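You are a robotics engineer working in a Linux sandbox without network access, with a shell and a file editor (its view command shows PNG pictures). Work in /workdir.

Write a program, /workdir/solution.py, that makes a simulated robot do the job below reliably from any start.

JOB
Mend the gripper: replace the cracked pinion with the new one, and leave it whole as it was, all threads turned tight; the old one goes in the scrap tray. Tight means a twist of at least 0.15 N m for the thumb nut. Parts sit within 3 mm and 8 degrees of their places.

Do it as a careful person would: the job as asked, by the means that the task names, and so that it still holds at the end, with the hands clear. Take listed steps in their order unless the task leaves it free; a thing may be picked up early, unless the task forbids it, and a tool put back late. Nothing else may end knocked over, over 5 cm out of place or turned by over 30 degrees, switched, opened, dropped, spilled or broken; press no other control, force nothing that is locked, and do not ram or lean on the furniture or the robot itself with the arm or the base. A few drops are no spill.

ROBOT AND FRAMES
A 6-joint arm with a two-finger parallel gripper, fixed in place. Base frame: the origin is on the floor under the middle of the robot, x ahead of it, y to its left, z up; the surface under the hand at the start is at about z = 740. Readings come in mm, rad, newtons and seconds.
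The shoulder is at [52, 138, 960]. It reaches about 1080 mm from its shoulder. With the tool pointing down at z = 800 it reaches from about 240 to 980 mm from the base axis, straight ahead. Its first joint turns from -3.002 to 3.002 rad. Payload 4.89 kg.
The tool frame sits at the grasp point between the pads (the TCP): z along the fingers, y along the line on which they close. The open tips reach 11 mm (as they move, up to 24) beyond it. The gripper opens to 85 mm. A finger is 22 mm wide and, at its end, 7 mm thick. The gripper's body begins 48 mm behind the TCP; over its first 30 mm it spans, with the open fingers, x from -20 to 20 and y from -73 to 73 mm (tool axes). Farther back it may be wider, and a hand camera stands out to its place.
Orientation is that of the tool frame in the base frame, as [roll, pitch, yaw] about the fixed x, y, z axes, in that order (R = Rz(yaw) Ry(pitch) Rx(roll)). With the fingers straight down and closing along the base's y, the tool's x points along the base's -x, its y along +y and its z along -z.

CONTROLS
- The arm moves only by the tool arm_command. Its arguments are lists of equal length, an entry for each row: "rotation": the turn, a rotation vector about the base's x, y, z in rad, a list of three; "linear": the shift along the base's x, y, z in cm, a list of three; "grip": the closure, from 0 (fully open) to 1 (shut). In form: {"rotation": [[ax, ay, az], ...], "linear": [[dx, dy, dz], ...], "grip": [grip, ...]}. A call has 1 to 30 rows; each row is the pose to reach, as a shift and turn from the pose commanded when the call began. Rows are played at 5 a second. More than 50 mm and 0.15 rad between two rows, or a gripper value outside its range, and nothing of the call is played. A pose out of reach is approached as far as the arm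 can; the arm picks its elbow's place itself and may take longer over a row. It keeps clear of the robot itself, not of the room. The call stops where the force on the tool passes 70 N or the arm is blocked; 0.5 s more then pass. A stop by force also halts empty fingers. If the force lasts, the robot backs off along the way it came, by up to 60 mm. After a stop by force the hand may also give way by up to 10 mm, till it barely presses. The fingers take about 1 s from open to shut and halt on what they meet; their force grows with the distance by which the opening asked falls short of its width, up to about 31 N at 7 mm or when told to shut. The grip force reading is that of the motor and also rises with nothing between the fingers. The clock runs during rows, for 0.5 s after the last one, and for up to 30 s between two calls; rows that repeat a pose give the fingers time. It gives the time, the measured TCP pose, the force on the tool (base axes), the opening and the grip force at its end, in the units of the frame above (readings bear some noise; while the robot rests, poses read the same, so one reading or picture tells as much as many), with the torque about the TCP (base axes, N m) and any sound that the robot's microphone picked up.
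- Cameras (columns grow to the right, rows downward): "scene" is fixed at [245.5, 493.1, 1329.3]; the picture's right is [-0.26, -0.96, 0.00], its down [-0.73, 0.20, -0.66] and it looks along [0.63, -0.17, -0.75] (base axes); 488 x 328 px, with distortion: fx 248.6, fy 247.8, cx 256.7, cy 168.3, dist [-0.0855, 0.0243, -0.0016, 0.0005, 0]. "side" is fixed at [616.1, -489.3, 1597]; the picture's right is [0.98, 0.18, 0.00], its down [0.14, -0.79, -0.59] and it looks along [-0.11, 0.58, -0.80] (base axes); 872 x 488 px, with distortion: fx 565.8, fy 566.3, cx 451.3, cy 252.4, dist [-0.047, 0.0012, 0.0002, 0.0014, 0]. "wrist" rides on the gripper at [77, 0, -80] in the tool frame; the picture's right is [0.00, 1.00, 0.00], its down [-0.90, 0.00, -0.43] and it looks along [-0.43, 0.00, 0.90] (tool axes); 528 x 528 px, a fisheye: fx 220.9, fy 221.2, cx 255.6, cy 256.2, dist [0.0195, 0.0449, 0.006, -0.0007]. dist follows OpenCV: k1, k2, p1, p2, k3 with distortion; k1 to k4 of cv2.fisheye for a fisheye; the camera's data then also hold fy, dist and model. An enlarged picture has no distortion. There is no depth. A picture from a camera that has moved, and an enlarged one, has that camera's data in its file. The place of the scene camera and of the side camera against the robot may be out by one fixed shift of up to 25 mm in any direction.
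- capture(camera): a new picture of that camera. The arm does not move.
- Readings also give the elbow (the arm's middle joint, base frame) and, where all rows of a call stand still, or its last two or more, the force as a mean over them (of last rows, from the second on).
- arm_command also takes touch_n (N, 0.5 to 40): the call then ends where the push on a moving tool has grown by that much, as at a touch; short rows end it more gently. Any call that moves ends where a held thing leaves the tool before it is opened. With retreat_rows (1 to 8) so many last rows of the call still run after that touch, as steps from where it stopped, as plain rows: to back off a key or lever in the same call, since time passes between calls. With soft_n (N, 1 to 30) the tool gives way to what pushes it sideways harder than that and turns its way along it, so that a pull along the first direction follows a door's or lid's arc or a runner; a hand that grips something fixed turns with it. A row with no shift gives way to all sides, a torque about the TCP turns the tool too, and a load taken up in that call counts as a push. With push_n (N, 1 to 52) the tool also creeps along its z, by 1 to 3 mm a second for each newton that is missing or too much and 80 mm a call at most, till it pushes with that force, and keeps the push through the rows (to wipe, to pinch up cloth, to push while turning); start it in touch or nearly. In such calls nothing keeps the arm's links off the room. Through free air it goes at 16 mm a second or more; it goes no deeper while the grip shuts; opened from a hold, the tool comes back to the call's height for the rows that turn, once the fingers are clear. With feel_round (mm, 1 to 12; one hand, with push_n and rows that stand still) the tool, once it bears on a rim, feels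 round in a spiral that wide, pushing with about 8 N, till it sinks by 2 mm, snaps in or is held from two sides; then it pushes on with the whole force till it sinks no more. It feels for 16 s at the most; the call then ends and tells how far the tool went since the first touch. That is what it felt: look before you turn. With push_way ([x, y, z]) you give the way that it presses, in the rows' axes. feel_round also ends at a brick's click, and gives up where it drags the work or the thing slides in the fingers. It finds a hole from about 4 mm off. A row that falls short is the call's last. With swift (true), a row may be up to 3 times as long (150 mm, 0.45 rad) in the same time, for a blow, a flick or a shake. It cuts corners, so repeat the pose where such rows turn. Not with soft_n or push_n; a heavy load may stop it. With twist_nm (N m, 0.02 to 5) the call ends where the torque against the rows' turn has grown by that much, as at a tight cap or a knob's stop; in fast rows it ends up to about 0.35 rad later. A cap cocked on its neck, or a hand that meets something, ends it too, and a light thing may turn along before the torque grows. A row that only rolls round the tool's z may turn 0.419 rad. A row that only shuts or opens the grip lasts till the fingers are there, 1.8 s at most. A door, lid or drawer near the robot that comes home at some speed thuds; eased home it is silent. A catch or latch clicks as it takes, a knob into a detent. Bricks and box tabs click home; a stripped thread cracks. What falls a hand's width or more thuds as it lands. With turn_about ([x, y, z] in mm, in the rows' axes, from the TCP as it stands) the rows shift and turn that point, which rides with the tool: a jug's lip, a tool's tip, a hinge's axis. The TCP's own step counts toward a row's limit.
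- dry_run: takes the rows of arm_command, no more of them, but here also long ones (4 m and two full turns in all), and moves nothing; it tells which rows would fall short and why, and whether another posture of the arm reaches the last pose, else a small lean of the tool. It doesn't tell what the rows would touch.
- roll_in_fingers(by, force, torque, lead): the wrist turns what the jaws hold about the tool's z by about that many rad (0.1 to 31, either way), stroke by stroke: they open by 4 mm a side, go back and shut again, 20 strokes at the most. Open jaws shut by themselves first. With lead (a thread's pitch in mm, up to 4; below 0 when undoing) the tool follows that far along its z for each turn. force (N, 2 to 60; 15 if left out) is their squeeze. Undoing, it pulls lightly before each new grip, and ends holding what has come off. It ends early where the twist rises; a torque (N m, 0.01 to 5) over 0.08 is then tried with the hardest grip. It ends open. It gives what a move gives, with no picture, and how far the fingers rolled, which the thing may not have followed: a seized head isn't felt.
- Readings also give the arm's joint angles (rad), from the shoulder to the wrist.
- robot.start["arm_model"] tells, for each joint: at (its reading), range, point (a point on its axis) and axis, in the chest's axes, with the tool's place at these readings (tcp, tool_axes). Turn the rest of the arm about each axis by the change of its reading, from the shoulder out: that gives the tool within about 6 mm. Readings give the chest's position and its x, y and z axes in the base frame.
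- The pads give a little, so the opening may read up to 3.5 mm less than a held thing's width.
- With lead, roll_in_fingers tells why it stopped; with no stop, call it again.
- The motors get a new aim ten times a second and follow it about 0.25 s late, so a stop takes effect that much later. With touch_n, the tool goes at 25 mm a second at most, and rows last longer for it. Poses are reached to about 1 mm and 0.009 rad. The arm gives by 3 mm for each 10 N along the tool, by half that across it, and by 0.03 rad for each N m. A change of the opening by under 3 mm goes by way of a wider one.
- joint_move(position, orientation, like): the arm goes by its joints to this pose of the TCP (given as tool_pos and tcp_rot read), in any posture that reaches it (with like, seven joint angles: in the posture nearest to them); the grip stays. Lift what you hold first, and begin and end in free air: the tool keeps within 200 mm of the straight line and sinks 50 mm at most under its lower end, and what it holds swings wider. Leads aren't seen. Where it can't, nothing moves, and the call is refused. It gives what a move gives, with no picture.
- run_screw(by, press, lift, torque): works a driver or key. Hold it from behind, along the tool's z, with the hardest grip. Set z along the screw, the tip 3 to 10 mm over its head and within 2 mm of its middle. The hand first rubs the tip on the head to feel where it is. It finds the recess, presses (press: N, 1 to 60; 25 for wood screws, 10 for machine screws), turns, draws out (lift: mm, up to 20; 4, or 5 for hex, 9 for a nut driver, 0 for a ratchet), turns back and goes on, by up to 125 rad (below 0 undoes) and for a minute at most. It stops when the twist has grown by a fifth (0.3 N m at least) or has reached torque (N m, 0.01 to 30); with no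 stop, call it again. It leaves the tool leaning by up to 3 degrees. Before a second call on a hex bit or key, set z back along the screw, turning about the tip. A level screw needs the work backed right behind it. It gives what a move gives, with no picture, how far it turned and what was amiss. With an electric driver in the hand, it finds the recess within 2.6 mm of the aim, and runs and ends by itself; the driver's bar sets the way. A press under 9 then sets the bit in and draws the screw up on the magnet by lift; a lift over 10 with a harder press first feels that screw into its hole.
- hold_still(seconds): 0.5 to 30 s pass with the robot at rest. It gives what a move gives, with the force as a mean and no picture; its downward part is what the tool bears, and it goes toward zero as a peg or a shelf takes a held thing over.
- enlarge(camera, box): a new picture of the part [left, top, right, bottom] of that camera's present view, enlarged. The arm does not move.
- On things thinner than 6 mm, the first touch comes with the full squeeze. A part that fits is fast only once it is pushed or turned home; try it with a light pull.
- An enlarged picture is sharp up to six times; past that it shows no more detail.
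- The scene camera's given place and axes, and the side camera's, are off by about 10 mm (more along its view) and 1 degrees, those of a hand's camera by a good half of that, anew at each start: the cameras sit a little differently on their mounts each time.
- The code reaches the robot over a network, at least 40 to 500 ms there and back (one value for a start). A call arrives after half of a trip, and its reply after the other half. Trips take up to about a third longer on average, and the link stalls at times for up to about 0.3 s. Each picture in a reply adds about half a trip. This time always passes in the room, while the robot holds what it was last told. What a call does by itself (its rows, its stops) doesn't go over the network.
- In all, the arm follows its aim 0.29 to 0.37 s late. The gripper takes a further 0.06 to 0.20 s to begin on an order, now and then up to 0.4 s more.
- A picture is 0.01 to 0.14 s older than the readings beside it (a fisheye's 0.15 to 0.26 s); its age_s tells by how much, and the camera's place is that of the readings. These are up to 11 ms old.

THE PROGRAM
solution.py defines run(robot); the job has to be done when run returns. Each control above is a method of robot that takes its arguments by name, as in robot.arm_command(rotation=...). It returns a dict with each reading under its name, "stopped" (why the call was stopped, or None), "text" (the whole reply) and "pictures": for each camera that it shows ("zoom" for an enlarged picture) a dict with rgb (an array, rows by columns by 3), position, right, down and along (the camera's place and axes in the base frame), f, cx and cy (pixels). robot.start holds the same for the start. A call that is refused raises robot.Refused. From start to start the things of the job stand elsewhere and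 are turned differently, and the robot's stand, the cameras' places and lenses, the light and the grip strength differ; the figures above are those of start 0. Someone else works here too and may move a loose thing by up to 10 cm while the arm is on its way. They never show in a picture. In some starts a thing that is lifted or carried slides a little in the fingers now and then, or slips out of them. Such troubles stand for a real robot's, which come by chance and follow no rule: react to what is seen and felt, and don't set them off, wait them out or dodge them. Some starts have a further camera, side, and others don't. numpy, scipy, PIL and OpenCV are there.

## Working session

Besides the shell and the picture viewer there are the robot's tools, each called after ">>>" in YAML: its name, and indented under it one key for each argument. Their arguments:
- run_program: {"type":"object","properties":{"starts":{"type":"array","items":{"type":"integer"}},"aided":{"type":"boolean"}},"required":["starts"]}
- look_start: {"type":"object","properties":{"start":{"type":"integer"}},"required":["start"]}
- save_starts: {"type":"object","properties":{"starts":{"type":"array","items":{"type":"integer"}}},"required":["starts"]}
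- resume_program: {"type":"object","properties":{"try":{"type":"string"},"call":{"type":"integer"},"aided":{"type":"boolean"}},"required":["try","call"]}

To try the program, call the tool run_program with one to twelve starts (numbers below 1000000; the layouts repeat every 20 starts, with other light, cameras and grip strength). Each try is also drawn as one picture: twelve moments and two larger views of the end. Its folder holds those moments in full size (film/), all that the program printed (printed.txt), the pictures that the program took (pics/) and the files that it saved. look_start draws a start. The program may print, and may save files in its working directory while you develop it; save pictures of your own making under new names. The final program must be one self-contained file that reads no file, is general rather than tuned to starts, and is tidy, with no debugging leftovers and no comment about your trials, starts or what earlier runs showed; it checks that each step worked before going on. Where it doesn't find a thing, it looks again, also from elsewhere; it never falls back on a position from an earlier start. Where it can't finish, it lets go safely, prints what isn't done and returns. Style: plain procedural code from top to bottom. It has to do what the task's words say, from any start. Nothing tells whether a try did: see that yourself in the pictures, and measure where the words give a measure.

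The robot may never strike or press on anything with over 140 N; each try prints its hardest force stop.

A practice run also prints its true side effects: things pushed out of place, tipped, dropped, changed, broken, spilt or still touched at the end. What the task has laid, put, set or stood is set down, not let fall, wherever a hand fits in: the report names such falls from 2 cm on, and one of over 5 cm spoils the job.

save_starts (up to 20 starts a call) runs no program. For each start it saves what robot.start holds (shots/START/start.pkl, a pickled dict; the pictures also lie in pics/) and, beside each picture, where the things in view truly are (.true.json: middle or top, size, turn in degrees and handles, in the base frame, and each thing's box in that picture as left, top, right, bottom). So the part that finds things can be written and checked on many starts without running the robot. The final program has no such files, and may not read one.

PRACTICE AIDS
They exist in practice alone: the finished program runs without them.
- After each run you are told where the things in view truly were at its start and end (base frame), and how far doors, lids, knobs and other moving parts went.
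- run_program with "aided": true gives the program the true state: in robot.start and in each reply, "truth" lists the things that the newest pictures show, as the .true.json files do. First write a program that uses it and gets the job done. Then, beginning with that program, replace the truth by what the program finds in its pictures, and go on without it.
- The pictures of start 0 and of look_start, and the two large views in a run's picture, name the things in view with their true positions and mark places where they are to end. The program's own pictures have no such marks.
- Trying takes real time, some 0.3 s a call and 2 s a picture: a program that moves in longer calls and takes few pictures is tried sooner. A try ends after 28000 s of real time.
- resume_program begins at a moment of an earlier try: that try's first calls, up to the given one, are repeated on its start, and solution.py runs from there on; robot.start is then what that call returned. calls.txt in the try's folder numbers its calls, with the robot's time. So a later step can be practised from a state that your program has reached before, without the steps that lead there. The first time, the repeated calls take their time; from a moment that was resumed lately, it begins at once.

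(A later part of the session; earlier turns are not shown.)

>>> run_program:
  starts: [0]
  aided: true

```text
start 0: the program ran to its end; ended at 187 s after 166 calls; force stops 0; side effects: gr nut0 is still touched; picture: runs/011_start0/film.png
truly, at the start (base frame, mm): gripper jaw middle [552.0, 156.0, 815.0], turned -45.0 degrees; gripper jaw middle [594.0, 141.0, 815.0], turned 135.0 degrees; new pinion middle [323.0, 320.0, 752.0], turned -69.0 degrees; bearing bridge middle [573.0, 148.0, 832.0], turned -45.0 degrees; thumb nut middle [536.0, 112.0, 835.0], turned -45.0 degrees; thumb nut middle [610.0, 185.0, 835.0], turned -45.0 degrees; cracked pinion middle [573.0, 148.0, 797.0], turned -45.0 degrees; scrap top [820.0, -99.0, 744.0], turned -48.0 degrees; leaflet middle [798.0, 355.0, 873.0], turned -63.0 degrees
truly, at the end (base frame, mm): gripper jaw middle [552.0, 156.0, 815.0], turned -45.0 degrees; gripper jaw middle [594.0, 141.0, 815.0], turned 135.0 degrees; new pinion middle [323.0, 320.0, 752.0], turned -69.0 degrees; bearing bridge middle [573.0, 148.0, 832.0], turned -45.0 degrees; thumb nut middle [536.0, 112.0, 836.0], turned -20.0 degrees; thumb nut middle [610.0, 185.0, 835.0], turned -45.0 degrees; cracked pinion middle [573.0, 148.0, 797.0], turned -45.0 degrees; scrap top [820.0, -99.0, 744.0], turned -48.0 degrees; leaflet middle [798.0, 355.0, 873.0], turned -63.0 degrees; scrap tray middle [820.0, -99.0, 755.0], turned -48.0 degrees
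undo -0.07 -0.07(-39.0) -0.03 -0.02(-33.0) -0.05 -0.02(-27.0) -0.04 -0.01(-21.0) 0.01 -0.05(-15.0) 0.02 -0.01(-9.0) -0.04 -0.05(-3.0) -0.04 -0.02(3.0) -0.02 -0.02(9.0) -0.01 -0.05(15.0) -0.03 -0.01(21.0) 0.01 -0.02(27.0)
do 0.05 0.00(21.0) 0.03 0.02(15.0) 0.03 0.04(9.0) 0.02 0.04(3.0) 0.05 0.00(-3.0) 0.04 0.03(-9.0) 0.03 0.04(-15.0) 0.03 -0.02(-21.0) 0.03 0.01(-27.0) 0.04 0.06(-33.0) 0.05 0.00(-39.0) 0.01 0.08(-45.0) 0.13 0.08(-51.0) 0.11 0.05(-57.0) 0.26 0.18(-61.0) 0.25 0.20(-62.0) 0.28 0.27(-65.0) 0.23 0.26(-66.0)
undo -0.28 -0.22(-63.0) -0.13 -0.15(-57.0) -0.15 -0.06(-52.0) -0.11 -0.03(-45.0) -0.04 -0.05(-39.0) -0.02 -0.01(-34.0) -0.07 -0.02(-27.0) -0.02 -0.04(-22.0)
roll 110.8 [  0.66 -51.37 853.3 ] [-0.09  0.06 -3.19] F [-0.05, -0.01, -0.09] [0.0, 0.0, -0.01] w 39.2 0.1 {'stopped': 'the twist at the wrist rose to the torque asked fo', 'fingers rolled': 0.489, 'strokes': 2}
[-61.0, -45.0]
roll 138.5 [ -0.05 -51.94 853.2 ] [ -0.09  -0.4  -40.89] F [-0.28, 0.31, -0.05] [0.05, 0.01, 0.0] w 39.2 0.0 {'stopped': 'the twist at the wrist rose to the torque asked fo', 'fingers rolled': 2.618, 'strokes': 4}
[-67.0, -45.0]
roll 158.7 [  0.16 -52.15 853.1 ] [  0.02  -0.52 -92.51] F [-0.09, 0.02, 0.2] [0.0, 0.02, -0.01] w 39.2 0.1 {'fingers rolled': 3.002, 'strokes': 3}
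[-69.0, -45.0] None
undo -0.17 -0.19(-69.0) -0.18 -0.24(-68.0) -0.21 -0.16(-68.0) -0.21 -0.26(-67.0) -0.24 -0.17(-62.0) -0.13 -0.17(-56.0) -0.09 -0.11(-50.0) -0.08 0.00(-44.0) -0.02 -0.02(-38.0) -0.04 -0.03(-32.0) -0.04 -0.02(-26.0) -0.06 -0.01(-20.0)
```

```bash
cd /workdir
cat > p1.py <<'E'
"""Replace the cracked pinion of a rack-and-pinion gripper.

Lengths are in mm and angles in rad. The "work frame" has its origin on the table under the
pinion's shaft, x along the racks and y along the bearing bridge.
"""
from types import SimpleNamespace

import cv2
import numpy as np
from scipy.optimize import least_squares
from scipy.spatial.transform import Rotation

TABLE_GUESS = 740.0
TIP = 24.0                      # how far the nearly shut finger tips reach beyond the TCP
DOWN = Rotation.from_matrix(np.diag([-1.0, 1.0, -1.0]))
UP = np.array([0.0, 0.0, 1.0])

# The gripper under repair, in the work frame.
MARKS = np.array([[-63.0, -35.0, 55.2], [-63.0, -26.8, 55.2], [63.0, 35.0, 55.2], [63.0, 26.8, 55.2]])
STUDS = (-52.0, 52.0)

S = SimpleNamespace()           # the robot, its last reply, its commanded pose and what has been measured


class Trouble(Exception):
    """A step has failed and cannot be made good."""


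# ---------------------------------------------------------------- moving

def unit(angle):
    return np.array([np.cos(angle), np.sin(angle), 0.0])


def wrap(angle, period=2 * np.pi):
    return (angle + period / 2) % period - period / 2


def attitude(yaw, lean=(0, 0, 0)):
    """Fingers down and turned by yaw, then leant by a rotation vector. At yaw 0 the camera is on the -x side."""
    return Rotation.from_rotvec(lean) * Rotation.from_rotvec(yaw * UP) * DOWN


def tool_pose():
    return np.array(S.reply["tool_pos"], float), Rotation.from_euler("xyz", S.reply["tcp_rot"])


def adopt_pose():
    """Take the measured pose as the commanded one."""
    S.pos, rot = tool_pose()
    axis = np.cross(-UP, rot.apply(UP))
    S.lean = axis * np.arctan2(np.linalg.norm(axis), -rot.apply(UP)[2]) / max(np.linalg.norm(axis), 1e-9)
    flat = Rotation.from_rotvec(-S.lean) * rot * DOWN.inv()
    S.yaw += wrap(flat.as_rotvec()[2] - S.yaw)


def move(pos=None, yaw=None, lean=None, width=None, step=40.0, turn=0.14, rest=0, **options):
    """Go straight to a pose and an opening; what is left out stays. Returns why it stopped short, or None."""
    pos = S.pos if pos is None else np.array(pos, float)
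    yaw = S.yaw if yaw is None else yaw
    lean = S.lean if lean is None else np.array(lean, float)
    if width is not None:
        S.grip = float(np.clip(1 - width / 85.0, 0, 1))
    pos0, yaw0, lean0 = S.pos, S.yaw, S.lean
    angle = np.hypot(yaw - yaw0, np.linalg.norm(lean - lean0))
    count = int(max(1, np.ceil(np.linalg.norm(pos - pos0) / step), np.ceil(angle / turn)))
    shares = list(np.arange(1, count + 1) / count) + [1.0] * rest
    for first in range(0, len(shares), 30):
        rows = [(pos0 + s * (pos - pos0), yaw0 + s * (yaw - yaw0), lean0 + s * (lean - lean0))
                for s in shares[first:first + 30]]
        back = attitude(S.yaw, S.lean).inv()
        S.reply = S.robot.arm_command(
            rotation=[(attitude(y, l) * back).as_rotvec().tolist() for _, y, l in rows],
            linear=[((p - S.pos) / 10).tolist() for p, _, _ in rows], grip=[S.grip] * len(rows), **options)
        if S.reply["stopped"]:
            S.yaw = yaw0 + wrist0 - S.reply["joint angles"][-1] if False else S.yaw
            adopt_pose()
            return S.reply["stopped"]
        S.pos, S.yaw, S.lean = rows[-1]
    return None


# ---------------------------------------------------------------- pictures

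def corrected(picture):
    """The picture with its camera's place put right by the calibration."""
    axes = np.array([picture["right"], picture["down"], picture["along"]], float).T
    view = dict(picture, given=(np.array(picture["position"], float), axes))
    view["position"] = view["given"][0] + axes @ S.camera_error[:3]
    view["axes"] = axes @ Rotation.from_rotvec(S.camera_error[3:]).as_matrix()
    return view


def project(view, points):
    local = (np.asarray(points, float) - view["position"]) @ view["axes"]
    if view.get("model") == "fisheye":
        off = np.maximum(np.hypot(local[..., 0], local[..., 1]), 1e-9)
        angle = np.arctan2(off, local[..., 2])
        bent = angle * (1 + sum(k * angle ** (2 * i + 2) for i, k in enumerate(view["dist"])))
        flat = local[..., :2] * (bent / off)[..., None]
    else:
        flat = local[..., :2] / np.maximum(local[..., 2:], 1e-6)
    return flat * [view["f"], view.get("fy", view["f"])] + [view["cx"], view["cy"]]


def on_plane(view, pixels, z):
    """Where pixels of an enlarged picture lie on the level plane at height z."""
    flat = (np.asarray(pixels, float) - [view["cx"], view["cy"]]) / view["f"]
    rays = np.concatenate([flat, np.ones_like(flat[..., :1])], -1) @ view["axes"].T
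    return view["position"] + rays * (z - view["position"][2]) / rays[..., 2:]


def capture():
    return corrected(S.robot.capture(camera="wrist")["pictures"]["wrist"])


def enlarge(point, radius):
    """An enlarged wrist picture of what lies within radius of the point."""
    pos, rot = tool_pose()
    lens = dict(S.robot.start["pictures"]["wrist"], position=pos + rot.apply(S.mount[0]), axes=rot.as_matrix() @ S.mount[1])
    u, v = project(lens, point)
    half = lens["f"] * np.arctan(radius / np.linalg.norm(point - lens["position"]))
    rows, columns = lens["rgb"].shape[:2]
    box = [max(u - half, 0), max(v - half, 0), min(u + half, columns), min(v + half, rows)]
    view = corrected(S.robot.enlarge(camera="wrist", box=[int(round(b)) for b in box])["pictures"]["zoom"])
    view["tool"] = (pos, rot)
    return view


def over(point, height, yaw, lean=(0, 0, 0)):
    """The TCP place that puts the camera so high over the point, along the tool's axis."""
    rot = attitude(yaw, lean)
    return point - rot.apply(S.mount[0] + height * UP)


def plan_view(view, centre, half, scale):
    """Redraw a picture as seen from above on the level plane through centre: columns are x, rows are y.

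    Returns the colours, which of them the camera really saw, and each cell's place.
    """
    ticks = np.arange(-half, half + scale / 2, scale)
    places = np.dstack([*np.meshgrid(ticks, ticks), np.zeros((len(ticks),) * 2)]) + centre
    pixels = project(view, places).astype(np.float32)
    colours = cv2.remap(view["rgb"], pixels[..., 0], pixels[..., 1], cv2.INTER_LINEAR).astype(np.float32)
    rows, columns = view["rgb"].shape[:2]
    seen = (pixels > 0).all(-1) & (pixels[..., 0] < columns - 1) & (pixels[..., 1] < rows - 1)
    if view.get("model") == "fisheye":
        local = (places - view["position"]) @ view["axes"]
        seen &= local[..., 2] > 0.5 * np.linalg.norm(local, axis=-1)
        seen &= local[..., 1] < 0.1 * local[..., 2]
    return colours, seen, places


# ---------------------------------------------------------------- finding the gripper

def work(x, y, z):
    """A point of the work frame, in the base frame."""
    return S.origin + x * unit(S.heading) + y * unit(S.heading + np.pi / 2) + z * UP


def red_marks(view):
    """The middles, in pixels, of the small red patches in an enlarged picture."""
    red, green, blue = cv2.GaussianBlur(view["rgb"].astype(np.float32), (0, 0), 0.7).transpose(2, 0, 1)
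    mask = (red > 1.45 * green + 8) & (red > 1.15 * blue + 8) & (green < 1.3 * blue + 10)
    count, labels, stats, middles = cv2.connectedComponentsWithStats(mask.astype(np.uint8))
    found = []
    for i in range(1, count):
        depth = (on_plane(view, middles[i], S.origin[2] + MARKS[0, 2]) - view["position"]) @ view["axes"][:, 2]
        if 2 < stats[i, 4] * (depth / view["f"]) ** 2 < 35:
            weight = cv2.dilate((labels == i).astype(np.uint8), np.ones((5, 5))) * np.clip(red - green - 5, 0, None)
            moments = cv2.moments(weight)
            found.append([moments["m10"] / moments["m00"], moments["m01"] / moments["m00"]])
    return np.array(found).reshape(-1, 2)


def match_marks(view):
    """The gripper's middle and heading from its two pairs of red marks, or None."""
    spots = on_plane(view, red_marks(view), S.origin[2] + MARKS[0, 2])
    pairs = [((a + b) / 2, a - b) for i, a in enumerate(spots) for b in spots[:i] if 5 < np.linalg.norm(a - b) < 12]
    half = MARKS[2:, :2].mean(0)
    for i, (a, across) in enumerate(pairs):
        for b, _ in pairs[:i]:
            heading = np.arctan2(*(a - b)[1::-1]) - np.arctan2(half[1], half[0])
            if abs(np.linalg.norm(a - b) / (2 * np.linalg.norm(half)) - 1) < 0.12 and abs(across @ unit(heading)) < 4:
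                return (a + b) / 2 - MARKS[0, 2] * UP, heading
    return None


def blue_places(view):
    """Places with about as much deep blue as the two jaws show, the likeliest first."""
    colours, seen, places = plan_view(view, np.r_[view["position"][:2], TABLE_GUESS + 60], 550, 2.5)
    red, green, blue = colours.transpose(2, 0, 1)
    density = cv2.GaussianBlur((seen & (blue > 1.5 * green + 5) & (blue > 2.2 * red + 5)).astype(np.float32), (0, 0), 22)
    found = []
    while density.max() > 0.015 and len(found) < 3:
        found.append(places.reshape(-1, 3)[density.argmax()])
        density[np.linalg.norm(places - found[-1], axis=-1) < 160] = 0
    return found


def find_gripper():
    high = TABLE_GUESS + 360
    move(np.r_[S.pos[:2], high])
    for reach, bearing in ((680, 0.1), (620, 0.6), (680, -0.4), (820, 0.2), (480, 0.2)):
        move(reach * unit(bearing) + high * UP, bearing, rest=1)
        for place in blue_places(capture()):
            for yaw in (S.yaw, S.yaw + 0.8):
                move(over(place, high + 80 - place[2], yaw), yaw, rest=1)
                match = match_marks(enlarge(place, 125))
                if match:
                    S.origin = match[0]
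                    outward = np.arctan2(S.origin[1], S.origin[0])
                    S.heading = outward - np.pi / 2 + wrap(match[1] - outward + np.pi / 2, np.pi)
                    return
    raise Trouble("the gripper was not found")


def begin(robot):
    S.robot, S.reply, S.yaw, S.grip = robot, robot.start, 0.0, 0.0
    adopt_pose()
    S.origin, S.camera_error = TABLE_GUESS * UP, np.zeros(6)
    pos, rot = tool_pose()
    place, axes = corrected(robot.start["pictures"]["wrist"])["given"]
    S.mount = (rot.inv().apply(place - pos), rot.inv().as_matrix() @ axes)
E
cat p1.py > solution.py; cat >> solution.py <<'E'
import pickle
def run(robot):
    begin(robot); move(lean=[0,0,0])
    find_gripper(); print(S.origin,np.degrees(S.heading))
    out={'origin':S.origin,'heading':S.heading,'views':[],'maps':[]}
    f=S.heading+np.pi/2
    for x in (0,-230,230):
        move(over(work(x,-20,0),440,f),f,rest=1); out['maps'].append(capture())
    move(over(work(0,0,0),440,f),f)
    for yaw,h,tilt in [(1.57,190,0),(0.78,230,0),(0,190,0),(0,220,0.4),(-0.78,190,0),(-0.78,300,0),(-1.57,190,0),(-1.57,220,0.4),(-2.36,230,0),(-3.0,190,0)]:
        lean=-tilt*unit(f+yaw+np.pi/2)
        move(over(work(0,0,55),h,f+yaw,lean),f+yaw,lean,rest=3); out['views'].append(enlarge(work(0,0,55),90))
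    pickle.dump(out,open('cal.pkl','wb'))
E
```

```text
(no output)
```

>>> run_program:
  starts: [0,1,4,9,13,14,16,17]

```text
start 0: the program ran to its end; ended at 45 s after 33 calls; force stops 0; side effects: none; picture: runs/012_start0/film.png
truly, at the start (base frame, mm): gripper jaw middle [552.0, 156.0, 815.0], turned -45.0 degrees; gripper jaw middle [594.0, 141.0, 815.0], turned 135.0 degrees; new pinion middle [323.0, 320.0, 752.0], turned -69.0 degrees; bearing bridge middle [573.0, 148.0, 832.0], turned -45.0 degrees; thumb nut middle [536.0, 112.0, 835.0], turned -45.0 degrees; thumb nut middle [610.0, 185.0, 835.0], turned -45.0 degrees; cracked pinion middle [573.0, 148.0, 797.0], turned -45.0 degrees; scrap top [820.0, -99.0, 744.0], turned -48.0 degrees; leaflet middle [798.0, 355.0, 873.0], turned -63.0 degrees
truly, at the end (base frame, mm): gripper jaw middle [552.0, 156.0, 815.0], turned -45.0 degrees; gripper jaw middle [594.0, 141.0, 815.0], turned 135.0 degrees; new pinion middle [323.0, 320.0, 752.0], turned -69.0 degrees; bearing bridge middle [573.0, 148.0, 832.0], turned -45.0 degrees; thumb nut middle [536.0, 112.0, 835.0], turned -45.0 degrees; thumb nut middle [610.0, 185.0, 835.0], turned -45.0 degrees; cracked pinion middle [573.0, 148.0, 797.0], turned -45.0 degrees; scrap top [820.0, -99.0, 744.0], turned -48.0 degrees; leaflet middle [798.0, 355.0, 873.0], turned -63.0 degrees; scrap tray middle [820.0, -99.0, 755.0], turned -48.0 degrees
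[571.41689845 152.3911118  740.        ] -45.09623090709534

start 1: the program ran to its end; ended at 49 s after 33 calls; force stops 0; side effects: none; picture: runs/012_start1/film.png
truly, at the start (base frame, mm): gripper jaw middle [517.0, 262.0, 815.0], turned -45.0 degrees; gripper jaw middle [558.0, 247.0, 815.0], turned 135.0 degrees; new pinion middle [484.0, 447.0, 752.0], turned -109.0 degrees; bearing bridge middle [537.0, 254.0, 832.0], turned -45.0 degrees; thumb nut middle [501.0, 218.0, 835.0], turned -45.0 degrees; thumb nut middle [574.0, 291.0, 835.0], turned -45.0 degrees; cracked pinion middle [537.0, 254.0, 797.0], turned -45.0 degrees; scrap top [785.0, 7.0, 744.0], turned -48.0 degrees; scrap tray middle [785.0, 7.0, 755.0], turned -48.0 degrees
truly, at the end (base frame, mm): gripper jaw middle [517.0, 262.0, 815.0], turned -45.0 degrees; gripper jaw middle [558.0, 247.0, 815.0], turned 135.0 degrees; new pinion middle [484.0, 447.0, 752.0], turned -109.0 degrees; bearing bridge middle [537.0, 254.0, 832.0], turned -45.0 degrees; thumb nut middle [501.0, 218.0, 835.0], turned -45.0 degrees; thumb nut middle [574.0, 291.0, 835.0], turned -45.0 degrees; cracked pinion middle [537.0, 254.0, 797.0], turned -45.0 degrees; scrap top [785.0, 7.0, 744.0], turned -48.0 degrees; leaflet middle [755.0, 418.0, 873.0], turned -40.0 degrees; scrap tray middle [785.0, 7.0, 755.0], turned -48.0 degrees
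[532.63985162 263.0702942  740.        ] -46.30606476671094

start 4: the program ran to its end; ended at 47 s after 33 calls; force stops 0; side effects: none; picture: runs/012_start4/film.png
truly, at the start (base frame, mm): gripper jaw middle [729.0, 191.0, 815.0], turned -45.0 degrees; gripper jaw middle [770.0, 177.0, 815.0], turned 135.0 degrees; new pinion middle [706.0, 378.0, 752.0], turned -166.0 degrees; bearing bridge middle [750.0, 184.0, 832.0], turned -45.0 degrees; thumb nut middle [713.0, 147.0, 835.0], turned -45.0 degrees; thumb nut middle [786.0, 221.0, 835.0], turned -45.0 degrees; cracked pinion middle [750.0, 184.0, 797.0], turned -45.0 degrees; scrap top [997.0, -64.0, 744.0], turned -48.0 degrees
truly, at the end (base frame, mm): gripper jaw middle [729.0, 191.0, 815.0], turned -45.0 degrees; gripper jaw middle [770.0, 177.0, 815.0], turned 135.0 degrees; new pinion middle [706.0, 378.0, 752.0], turned -166.0 degrees; bearing bridge middle [750.0, 184.0, 832.0], turned -45.0 degrees; thumb nut middle [713.0, 147.0, 835.0], turned -45.0 degrees; thumb nut middle [786.0, 221.0, 835.0], turned -45.0 degrees; cracked pinion middle [750.0, 184.0, 797.0], turned -45.0 degrees; scrap top [997.0, -64.0, 744.0], turned -48.0 degrees
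[752.16745781 185.10696146 740.        ] -45.187675918622666

start 9: the program ran to its end; ended at 42 s after 33 calls; force stops 0; side effects: none; picture: runs/012_start9/film.png
truly, at the start (base frame, mm): gripper jaw middle [517.0, 120.0, 815.0], turned -45.0 degrees; gripper jaw middle [558.0, 106.0, 815.0], turned 135.0 degrees; new pinion middle [294.0, 365.0, 752.0], turned 48.0 degrees; bearing bridge middle [537.0, 113.0, 832.0], turned -45.0 degrees; thumb nut middle [501.0, 76.0, 835.0], turned -45.0 degrees; thumb nut middle [574.0, 150.0, 835.0], turned -45.0 degrees; cracked pinion middle [537.0, 113.0, 797.0], turned -45.0 degrees; scrap top [785.0, -135.0, 744.0], turned -48.0 degrees
truly, at the end (base frame, mm): gripper jaw middle [517.0, 120.0, 815.0], turned -45.0 degrees; gripper jaw middle [558.0, 106.0, 815.0], turned 135.0 degrees; new pinion middle [294.0, 365.0, 752.0], turned 48.0 degrees; bearing bridge middle [537.0, 113.0, 832.0], turned -45.0 degrees; thumb nut middle [501.0, 76.0, 835.0], turned -45.0 degrees; thumb nut middle [574.0, 150.0, 835.0], turned -45.0 degrees; cracked pinion middle [537.0, 113.0, 797.0], turned -45.0 degrees; scrap top [785.0, -135.0, 744.0], turned -48.0 degrees; leaflet middle [748.0, 246.0, 873.0], turned -59.0 degrees; scrap tray middle [785.0, -135.0, 755.0], turned -48.0 degrees
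[526.09896651 111.57302536 740.        ] -45.53837038798922

start 13: the program ran to its end; ended at 58 s after 33 calls; force stops 0; side effects: none; picture: runs/012_start13/film.png
truly, at the start (base frame, mm): gripper jaw middle [552.0, 227.0, 815.0], turned -45.0 degrees; gripper jaw middle [594.0, 212.0, 815.0], turned 135.0 degrees; new pinion middle [477.0, 334.0, 752.0], turned -176.0 degrees; bearing bridge middle [573.0, 219.0, 832.0], turned -45.0 degrees; thumb nut middle [536.0, 182.0, 835.0], turned -45.0 degrees; thumb nut middle [610.0, 256.0, 835.0], turned -45.0 degrees; cracked pinion middle [573.0, 219.0, 797.0], turned -45.0 degrees; scrap top [820.0, -28.0, 744.0], turned -48.0 degrees
truly, at the end (base frame, mm): gripper jaw middle [552.0, 227.0, 815.0], turned -45.0 degrees; gripper jaw middle [594.0, 212.0, 815.0], turned 135.0 degrees; new pinion middle [477.0, 334.0, 752.0], turned -176.0 degrees; bearing bridge middle [573.0, 219.0, 832.0], turned -45.0 degrees; thumb nut middle [536.0, 182.0, 835.0], turned -45.0 degrees; thumb nut middle [610.0, 256.0, 835.0], turned -45.0 degrees; cracked pinion middle [573.0, 219.0, 797.0], turned -45.0 degrees; scrap top [820.0, -28.0, 744.0], turned -48.0 degrees; leaflet middle [726.0, 438.0, 873.0], turned -30.0 degrees; scrap tray middle [820.0, -28.0, 755.0], turned -48.0 degrees
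[576.99588898 229.13793829 740.        ] -45.46659631061615

start 14: the program ran to its end; ended at 43 s after 33 calls; force stops 0; side effects: none; picture: runs/012_start14/film.png
truly, at the start (base frame, mm): gripper jaw middle [481.0, 156.0, 815.0], turned -45.0 degrees; gripper jaw middle [523.0, 141.0, 815.0], turned 135.0 degrees; new pinion middle [308.0, 147.0, 752.0], turned -93.0 degrees; bearing bridge middle [502.0, 148.0, 832.0], turned -45.0 degrees; thumb nut middle [465.0, 112.0, 835.0], turned -45.0 degrees; thumb nut middle [539.0, 185.0, 835.0], turned -45.0 degrees; cracked pinion middle [502.0, 148.0, 797.0], turned -45.0 degrees; scrap top [750.0, -99.0, 744.0], turned -48.0 degrees
truly, at the end (base frame, mm): gripper jaw middle [481.0, 156.0, 815.0], turned -45.0 degrees; gripper jaw middle [523.0, 141.0, 815.0], turned 135.0 degrees; new pinion middle [308.0, 147.0, 752.0], turned -93.0 degrees; bearing bridge middle [502.0, 148.0, 832.0], turned -45.0 degrees; thumb nut middle [465.0, 112.0, 835.0], turned -45.0 degrees; thumb nut middle [539.0, 185.0, 835.0], turned -45.0 degrees; cracked pinion middle [502.0, 148.0, 797.0], turned -45.0 degrees; scrap top [750.0, -99.0, 744.0], turned -48.0 degrees; leaflet middle [715.0, 341.0, 873.0], turned -30.0 degrees; scrap tray middle [750.0, -99.0, 755.0], turned -48.0 degrees
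[495.90771957 146.02430739 740.        ] -45.38209974695556

start 16: the program ran to its end; ended at 48 s after 33 calls; force stops 0; side effects: none; picture: runs/012_start16/film.png
truly, at the start (base frame, mm): gripper jaw middle [587.0, 120.0, 815.0], turned -45.0 degrees; gripper jaw middle [629.0, 106.0, 815.0], turned 135.0 degrees; new pinion middle [636.0, 286.0, 752.0], turned 67.0 degrees; bearing bridge middle [608.0, 113.0, 832.0], turned -45.0 degrees; thumb nut middle [571.0, 76.0, 835.0], turned -45.0 degrees; thumb nut middle [645.0, 150.0, 835.0], turned -45.0 degrees; cracked pinion middle [608.0, 113.0, 797.0], turned -45.0 degrees; scrap top [856.0, -135.0, 744.0], turned -48.0 degrees; leaflet middle [923.0, 241.0, 873.0], turned -53.0 degrees
truly, at the end (base frame, mm): gripper jaw middle [587.0, 120.0, 815.0], turned -45.0 degrees; gripper jaw middle [629.0, 106.0, 815.0], turned 135.0 degrees; new pinion middle [636.0, 286.0, 752.0], turned 67.0 degrees; bearing bridge middle [608.0, 113.0, 832.0], turned -45.0 degrees; thumb nut middle [571.0, 76.0, 835.0], turned -45.0 degrees; thumb nut middle [645.0, 150.0, 835.0], turned -45.0 degrees; cracked pinion middle [608.0, 113.0, 797.0], turned -45.0 degrees; scrap top [856.0, -135.0, 744.0], turned -48.0 degrees; scrap tray middle [856.0, -135.0, 755.0], turned -48.0 degrees; leaflet middle [923.0, 241.0, 873.0], turned -53.0 degrees
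[607.98431984 112.16052146 740.        ] -45.79279716751468

start 17: the program ran to its end; ended at 49 s after 33 calls; force stops 0; side effects: none; picture: runs/012_start17/film.png
truly, at the start (base frame, mm): gripper jaw middle [587.0, 262.0, 815.0], turned -45.0 degrees; gripper jaw middle [629.0, 247.0, 815.0], turned 135.0 degrees; new pinion middle [545.0, 105.0, 752.0], turned -82.0 degrees; bearing bridge middle [608.0, 254.0, 832.0], turned -45.0 degrees; thumb nut middle [571.0, 218.0, 835.0], turned -45.0 degrees; thumb nut middle [645.0, 291.0, 835.0], turned -45.0 degrees; cracked pinion middle [608.0, 254.0, 797.0], turned -45.0 degrees; scrap top [856.0, 7.0, 744.0], turned -48.0 degrees
truly, at the end (base frame, mm): gripper jaw middle [587.0, 262.0, 815.0], turned -45.0 degrees; gripper jaw middle [629.0, 247.0, 815.0], turned 135.0 degrees; new pinion middle [545.0, 105.0, 752.0], turned -82.0 degrees; bearing bridge middle [608.0, 254.0, 832.0], turned -45.0 degrees; thumb nut middle [571.0, 218.0, 835.0], turned -45.0 degrees; thumb nut middle [645.0, 291.0, 835.0], turned -45.0 degrees; cracked pinion middle [608.0, 254.0, 797.0], turned -45.0 degrees; scrap top [856.0, 7.0, 744.0], turned -48.0 degrees; scrap tray middle [856.0, 7.0, 755.0], turned -48.0 degrees; leaflet middle [748.0, 536.0, 873.0], turned -65.0 degrees
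[611.56140646 255.49565016 740.        ] -45.5885689360364
```

```bash
cd /workdir; cat > cal2.py <<'E'
import pickle,glob,numpy as np
from p1 import *
np.set_printoptions(precision=2,suppress=True,linewidth=200)
Cn=np.array([77,0,-80.]); a=np.radians(25.5)
Rn=np.array([[0,1,0],[-np.cos(a),0,-np.sin(a)],[-np.sin(a),0,np.cos(a)]]).T
for f in sorted(glob.glob('runs/012*/cal.pkl')):
    d=pickle.load(open(f,'rb')); S.origin=d['origin']; S.heading=d['heading']; o0=S.origin.copy()
    true=np.r_[np.array([572.79,148.4])+35.355*np.round((o0[:2]-[572.79,148.4])/35.355),740]
    obs=[]
    for k,v in enumerate(d['views']):
        S.origin=o0; px=red_marks(v); m=match_marks(v)
        if m is None: print('nomatch',k,len(px)); continue
        S.origin=m[0]; S.heading=d['heading']+wrap(m[1]-d['heading'],np.pi)
        for j,p in enumerate(MARKS):
            e=np.linalg.norm(px-project(v,work(*p)),axis=1); obs.append((k,j,px[e.argmin()]))
    print(f)
    for mode,tilt,geo in ((0,0,0),(0,1,0),(1,0,0),(1,1,0),(0,1,1)):
        def cam(v,x):
            p,A=v['given']
            if mode: p=v['tool'][0]+v['tool'][1].apply(Cn); A=v['tool'][1].as_matrix()@Rn
            if tilt:
                T=Rotation.from_rotvec([x[10]/100,x[11]/100,0]).as_matrix(); A=T@A
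            return dict(v,position=p+A@x[:3],axes=A@Rotation.from_rotvec(x[3:6]/100).as_matrix())
        def res(x):
            S.origin=x[6:9]; S.heading=x[9]/100
            M=MARKS.copy()
            if geo: M[:,0]+=np.sign(M[:,0])*x[[12,12,12,12]]*0; M[[0,2],1]+=np.array([-1,1])*x[12]; M[[1,3],1]+=np.array([-1,1])*x[13]; M[[1,3],2]+=x[14]
            cs=[cam(v,x) for v in d['views']]
            return np.concatenate([project(cs[k],work(*M[j]))-u for k,j,u in obs]+[x[:3]/30,x[3:6]/5,x[10:12]/1,x[12:]/5])
        s=least_squares(res,np.r_[np.zeros(6),o0,d['heading']*100,np.zeros(5)])
        print('  ',mode,tilt,geo,'cam',s.x[:6],'err',s.x[6:9]-true,round(np.degrees(s.x[9]/100)+45,2),'tilt',s.x[10:12],s.x[12:] if geo else '','rms %.2f'%s.fun.std())
    D=np.array([v['given'][0]-v['tool'][0]-v['tool'][1].apply(Cn) for v in d['views']]); print('   cam-tool',D.mean(0),D.std(0), np.mean([Rotation.from_matrix(v['given'][1]@(v['tool'][1].as_matrix()@Rn).T).as_rotvec()*100 for v in d['views']],0))
E
python3 cal2.py
```

```text
runs/012_start0/cal.pkl
   0 0 0 cam [-2.7   2.11 -0.73  0.02 -0.06 -0.19] err [0.48 0.72 0.31] 0.02 tilt [0. 0.]  rms 0.26
   0 1 0 cam [-2.81  1.95 -0.83 -0.08  0.11 -0.43] err [0.22 0.55 0.31] 0.19 tilt [-0.08  0.13]  rms 0.25
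   1 0 0 cam [-3.31  1.53 -0.99 -0.25 -0.33  0.95] err [-0.1   0.08  0.08] -0.71 tilt [0. 0.]  rms 0.29
   1 1 0 cam [-3.36  1.39 -1.08 -0.34 -0.25  0.84] err [-0.32  0.    0.08] -0.63 tilt [-0.04  0.1 ]  rms 0.29
   0 1 1 cam [-2.77  1.48 -0.1  -0.12  0.09 -0.41] err [0.18 0.58 0.3 ] 0.65 tilt [-0.08  0.14] [-0.68 -0.62 -0.02] rms 0.24
   cam-tool [0.34 0.29 0.24] [0.11 0.15 0.22] [ 0.15 -0.1   0.16]
runs/012_start1/cal.pkl
   0 0 0 cam [-3.29  0.07 10.09  0.11 -0.77 -1.47] err [ 0.34  0.08 -0.1 ] -0.73 tilt [0. 0.]  rms 0.25
   0 1 0 cam [-3.21 -0.21  9.85 -0.07 -0.84 -1.43] err [-0.16  0.22 -0.08] -0.76 tilt [0.07 0.22]  rms 0.23
   1 0 0 cam [-3.08  0.1  10.31  0.22 -1.29 -0.67] err [-0.16 -0.08 -0.53] -1.21 tilt [0. 0.]  rms 0.40
   1 1 0 cam [-2.77 -0.24 10.    0.01 -1.66 -0.28] err [-0.76  0.44 -0.48] -1.51 tilt [0.25 0.24]  rms 0.37
   0 1 1 cam [-3.19 -0.59 10.43 -0.1  -0.87 -1.39] err [-0.2   0.27 -0.1 ] -0.39 tilt [0.07 0.23] [-0.58 -0.52 -0.01] rms 0.21
   cam-tool [0.26 0.23 0.14] [0.13 0.14 0.16] [-0.04 -0.06 -0.09]
runs/012_start13/cal.pkl
   0 0 0 cam [-6.29  6.48 -9.58  1.56 -1.13  0.27] err [0.62 0.46 0.28] -0.86 tilt [0. 0.]  rms 0.30
   0 1 0 cam [-6.03  6.23 -9.78  1.43 -1.36  0.5 ] err [0.26 0.84 0.31] -1.04 tilt [0.17 0.15]  rms 0.29
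   1 0 0 cam [ -6.88   6.32 -10.05   1.42  -1.14   0.93] err [-0.15  0.14  0.54] -1.25 tilt [0. 0.]  rms 0.33
   1 1 0 cam [ -6.97   6.24 -10.09   1.38  -1.05   0.83] err [-0.26  0.01  0.54] -1.17 tilt [-0.06  0.06]  rms 0.33
   0 1 1 cam [-6.01  6.06 -9.49  1.42 -1.38  0.53] err [0.26 0.86 0.27] -0.89 tilt [0.17 0.15] [-0.25 -0.22  0.06] rms 0.28
   cam-tool [0.3  0.12 0.13] [0.09 0.16 0.2 ] [ 0.11 -0.19  0.07]
runs/012_start14/cal.pkl
   0 0 0 cam [ 6.02  0.54  6.82 -0.52 -1.5   0.43] err [-0.08 -0.38  0.03] -0.93 tilt [0. 0.]  rms 0.34
   0 1 0 cam [ 5.97  0.54  6.83 -0.52 -1.42  0.32] err [-0.07 -0.45  0.02] -0.85 tilt [-0.04 -0.  ]  rms 0.34
   1 0 0 cam [ 6.04  0.3   7.09 -0.57 -1.35  0.08] err [-0.1  -0.1  -0.45] -0.68 tilt [0. 0.]  rms 0.30
   1 1 0 cam [ 6.26  0.58  7.28 -0.42 -1.75  0.64] err [ 0.34  0.24 -0.43] -1.08 tilt [ 0.18 -0.19]  rms 0.27
   0 1 1 cam [ 5.93 -0.17  7.96 -0.58 -1.45  0.37] err [-0.16 -0.46  0.03] -0.12 tilt [-0.03  0.02] [-1.1  -0.98 -0.1 ] rms 0.30
   cam-tool [ 0.04 -0.19  0.05] [0.12 0.17 0.22] [-0.04  0.01 -0.04]
runs/012_start16/cal.pkl
   0 0 0 cam [ 1.53  2.01 -1.21  0.32 -0.32 -0.02] err [-0.19 -0.25  0.28] -0.82 tilt [0. 0.]  rms 0.25
   0 1 0 cam [ 1.47  2.27 -1.01  0.47 -0.26 -0.1 ] err [ 0.23 -0.35  0.25] -0.76 tilt [-0.04 -0.19]  rms 0.24
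   1 0 0 cam [ 0.86  2.39 -0.78  0.54 -0.59  1.23] err [-0.05  0.   -0.05] -1.5 tilt [0. 0.]  rms 0.39
   1 1 0 cam [ 1.2   2.75 -0.56  0.74 -0.96  1.64] err [ 0.51  0.51 -0.03] -1.81 tilt [ 0.25 -0.26]  rms 0.35
   0 1 1 cam [ 1.47  1.94 -0.47  0.44 -0.28 -0.06] err [ 0.22 -0.35  0.23] -0.45 tilt [-0.04 -0.18] [-0.51 -0.42 -0.01] rms 0.22
   cam-tool [-0.14 -0.3   0.09] [0.18 0.14 0.13] [ 0.03 -0.   -0.04]
runs/012_start17/cal.pkl
   0 0 0 cam [ 3.41 -1.06 -2.43  0.39 -1.21  0.09] err [ 0.04 -0.21 -0.04] -0.94 tilt [0. 0.]  rms 0.25
   0 1 0 cam [ 3.31 -1.22 -2.53  0.31 -1.09 -0.06] err [-0.19 -0.36 -0.03] -0.83 tilt [-0.07  0.11]  rms 0.25
   1 0 0 cam [ 3.86 -1.28 -2.9   0.23 -0.95 -0.87] err [-0.09 -0.01  0.17] -0.37 tilt [0. 0.]  rms 0.30
   1 1 0 cam [ 3.97 -1.25 -2.89  0.24 -1.07 -0.73] err [-0.06  0.17  0.18] -0.48 tilt [ 0.08 -0.02]  rms 0.30
   0 1 1 cam [ 3.3  -1.57 -1.94  0.28 -1.1  -0.04] err [-0.19 -0.35 -0.05] -0.46 tilt [-0.07  0.11] [-0.54 -0.48  0.01] rms 0.23
   cam-tool [ 0.19 -0.33  0.13] [0.18 0.15 0.13] [ 0.06  0.02 -0.02]
nomatch 0 2
runs/012_start4/cal.pkl
   0 0 0 cam [-0.06 -4.96  8.82  0.06 -0.61 -0.27] err [ 1.18 -0.09  0.37] -0.19 tilt [0. 0.]  rms 0.23
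   0 1 0 cam [-0.05 -4.94  8.85  0.08 -0.63 -0.24] err [ 1.22 -0.1   0.38] -0.21 tilt [ 0.01 -0.03]  rms 0.22
   1 0 0 cam [ 0.2  -4.73  8.78  0.17 -1.21  0.78] err [-0.2  -0.68 -0.12] -0.83 tilt [0. 0.]  rms 0.20
   1 1 0 cam [ 0.21 -4.73  8.79  0.17 -1.22  0.8 ] err [-0.19 -0.67 -0.12] -0.85 tilt [ 0.01 -0.01]  rms 0.20
   0 1 1 cam [-0.08 -5.18  9.35  0.08 -0.63 -0.2 ] err [0.92 0.16 0.32] 0.12 tilt [0.05 0.01] [-0.51 -0.44 -0.04] rms 0.21
   cam-tool [0.44 0.09 0.21] [0.16 0.16 0.12] [-0.13 -0.08 -0.05]
runs/012_start9/cal.pkl
   0 0 0 cam [-2.61  5.28  3.96 -1.01  1.33 -0.82] err [-0.65 -0.04  0.18] 0.24 tilt [0. 0.]  rms 0.36
   0 1 0 cam [-2.29  5.65  4.25 -0.78  0.87 -0.28] err [0.03 0.44 0.2 ] -0.16 tilt [ 0.27 -0.31]  rms 0.31
   1 0 0 cam [-2.76  5.66  4.1  -0.84  1.42 -0.8 ] err [0.03 0.1  0.15] 0.21 tilt [0. 0.]  rms 0.55
   1 1 0 cam [-2.33  5.91  4.27 -0.69  0.78 -0.01] err [0.52 0.75 0.18] -0.37 tilt [ 0.37 -0.22]  rms 0.51
   0 1 1 cam [-2.26  5.17  4.99 -0.82  0.86 -0.26] err [-0.05  0.43  0.21] 0.32 tilt [ 0.27 -0.29] [-0.72 -0.62 -0.08] rms 0.29
   cam-tool [-0.32 -0.14  0.08] [0.14 0.16 0.11] [0.   0.16 0.11]
```

```bash
cd /workdir; cat > map0.py <<'E'
import pickle,glob,numpy as np
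from p1 import *
out=[]
for f in sorted(glob.glob('runs/012*/cal.pkl')):
    d=pickle.load(open(f,'rb')); S.origin=d['origin']; S.heading=d['heading']
    xs,ys=np.meshgrid(np.arange(-560,560,2.4),np.arange(400,-300,-2.4))
    P=S.origin+xs[...,None]*unit(S.heading)+ys[...,None]*unit(S.heading+np.pi/2)
    best=np.full(xs.shape,1e9); M=np.zeros(xs.shape+(3,),np.uint8)
    for v in d['maps']:
        px=project(v,P).astype(np.float32); c=cv2.remap(v['rgb'],px[...,0],px[...,1],1)
        L=(P-v['position'])@v['axes']; seen=(L[...,2]>0.5*np.linalg.norm(L,axis=-1))&(L[...,1]<0.1*L[...,2])
        dist=np.linalg.norm(P-v['position'],axis=-1)+1e4*~seen
        m=dist<best; M[m]=c[m]*(1-0.5*~seen[m])[:,None]; best=np.minimum(best,dist)
    out.append(M[...,::-1])
cv2.imwrite('pics/m.png',np.vstack([np.hstack(out[i:i+4]) for i in (0,4)]))
E
python3 map0.py
```

```text
(no output)
```

View /workdir/pics/m.png

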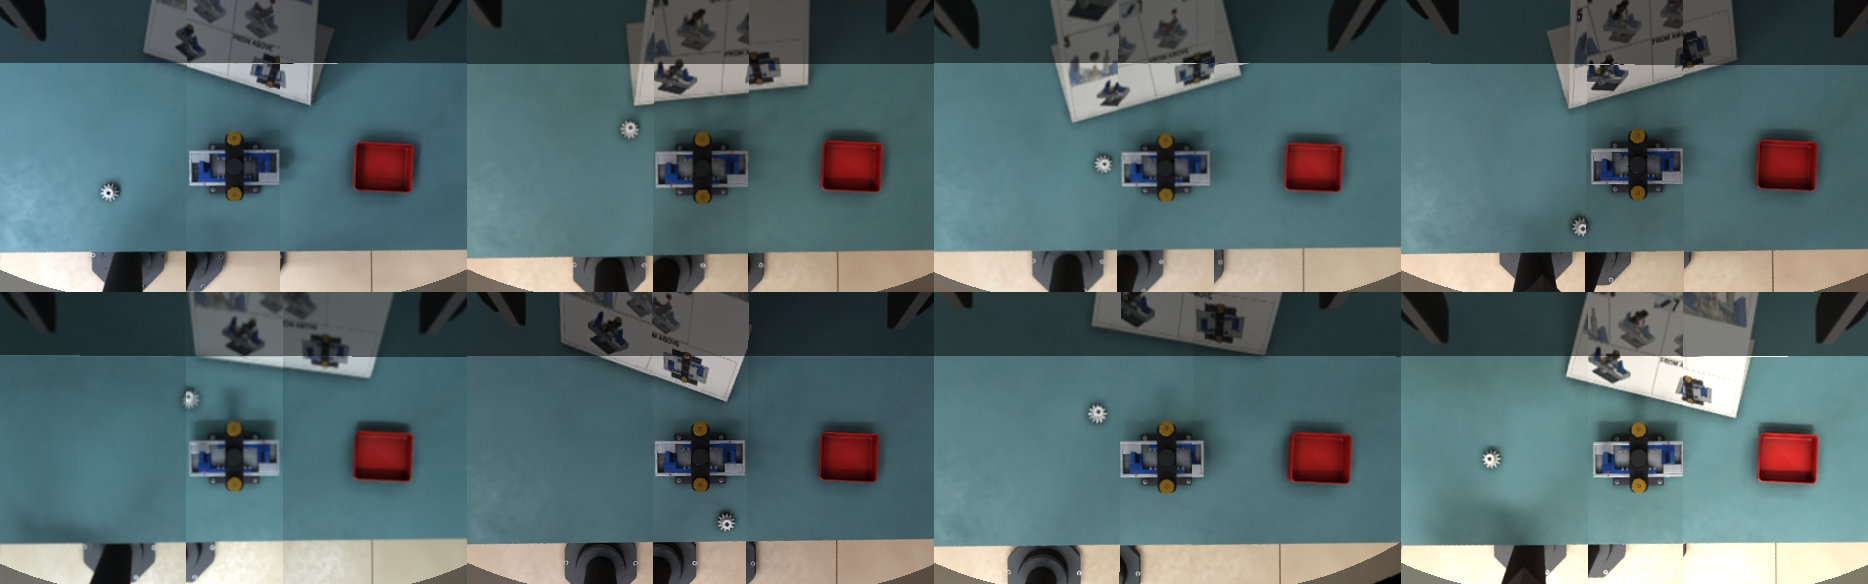

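```bash
cd /workdir; cat > geo.py <<'E'
import pickle,numpy as np
from p1 import *
Cn=np.array([77,0,-80.]); a=np.radians(25.5)
Rn=np.array([[0,1,0],[-np.cos(a),0,-np.sin(a)],[-np.sin(a),0,np.cos(a)]]).T
def load(f):
    z=pickle.load(open(f,'rb')); R=Rotation.from_euler('xyz',z['tcp_rot']); A=R.as_matrix()@Rn
    return dict(z,position=z['tool_pos']+R.apply(Cn)+A@[-2.9,1.8,-0.8],axes=A@Rotation.from_rotvec([0,-0.001,0]).as_matrix(),tool=(np.array(z['tool_pos']),R))
if __name__=='__main__':
    out=[]
    for f,z,c in [('007_start0/c7',755.3,(609,-28)),('009_start0/l3',849.3,(536,111.7)),('008_start0/d0',830,(572.8,148.4)),('008_start0/e0',821,(572.8,148.4)),('008_start0/f0',809,(572.8,148.4)),('003_start0/new0',764,(323,320)),('003_start0/new0',752,(323,320)),('007_start0/c6',746,(729,36))]:
        v=load('runs/'+f+'.pkl'); h=70 if 'c6' in f else 22.5 if z==752 else 15
        im=plan_view(v,np.r_[c,z],h,h/225)[0].astype(np.uint8)[:450,:450].copy()
        out.append(im[::-1,:,::-1])
    cv2.imwrite('pics/m.png',np.vstack([np.hstack(out[i:i+4]) for i in (0,4)]))
E
python3 geo.py
```

```text
(no output)
```

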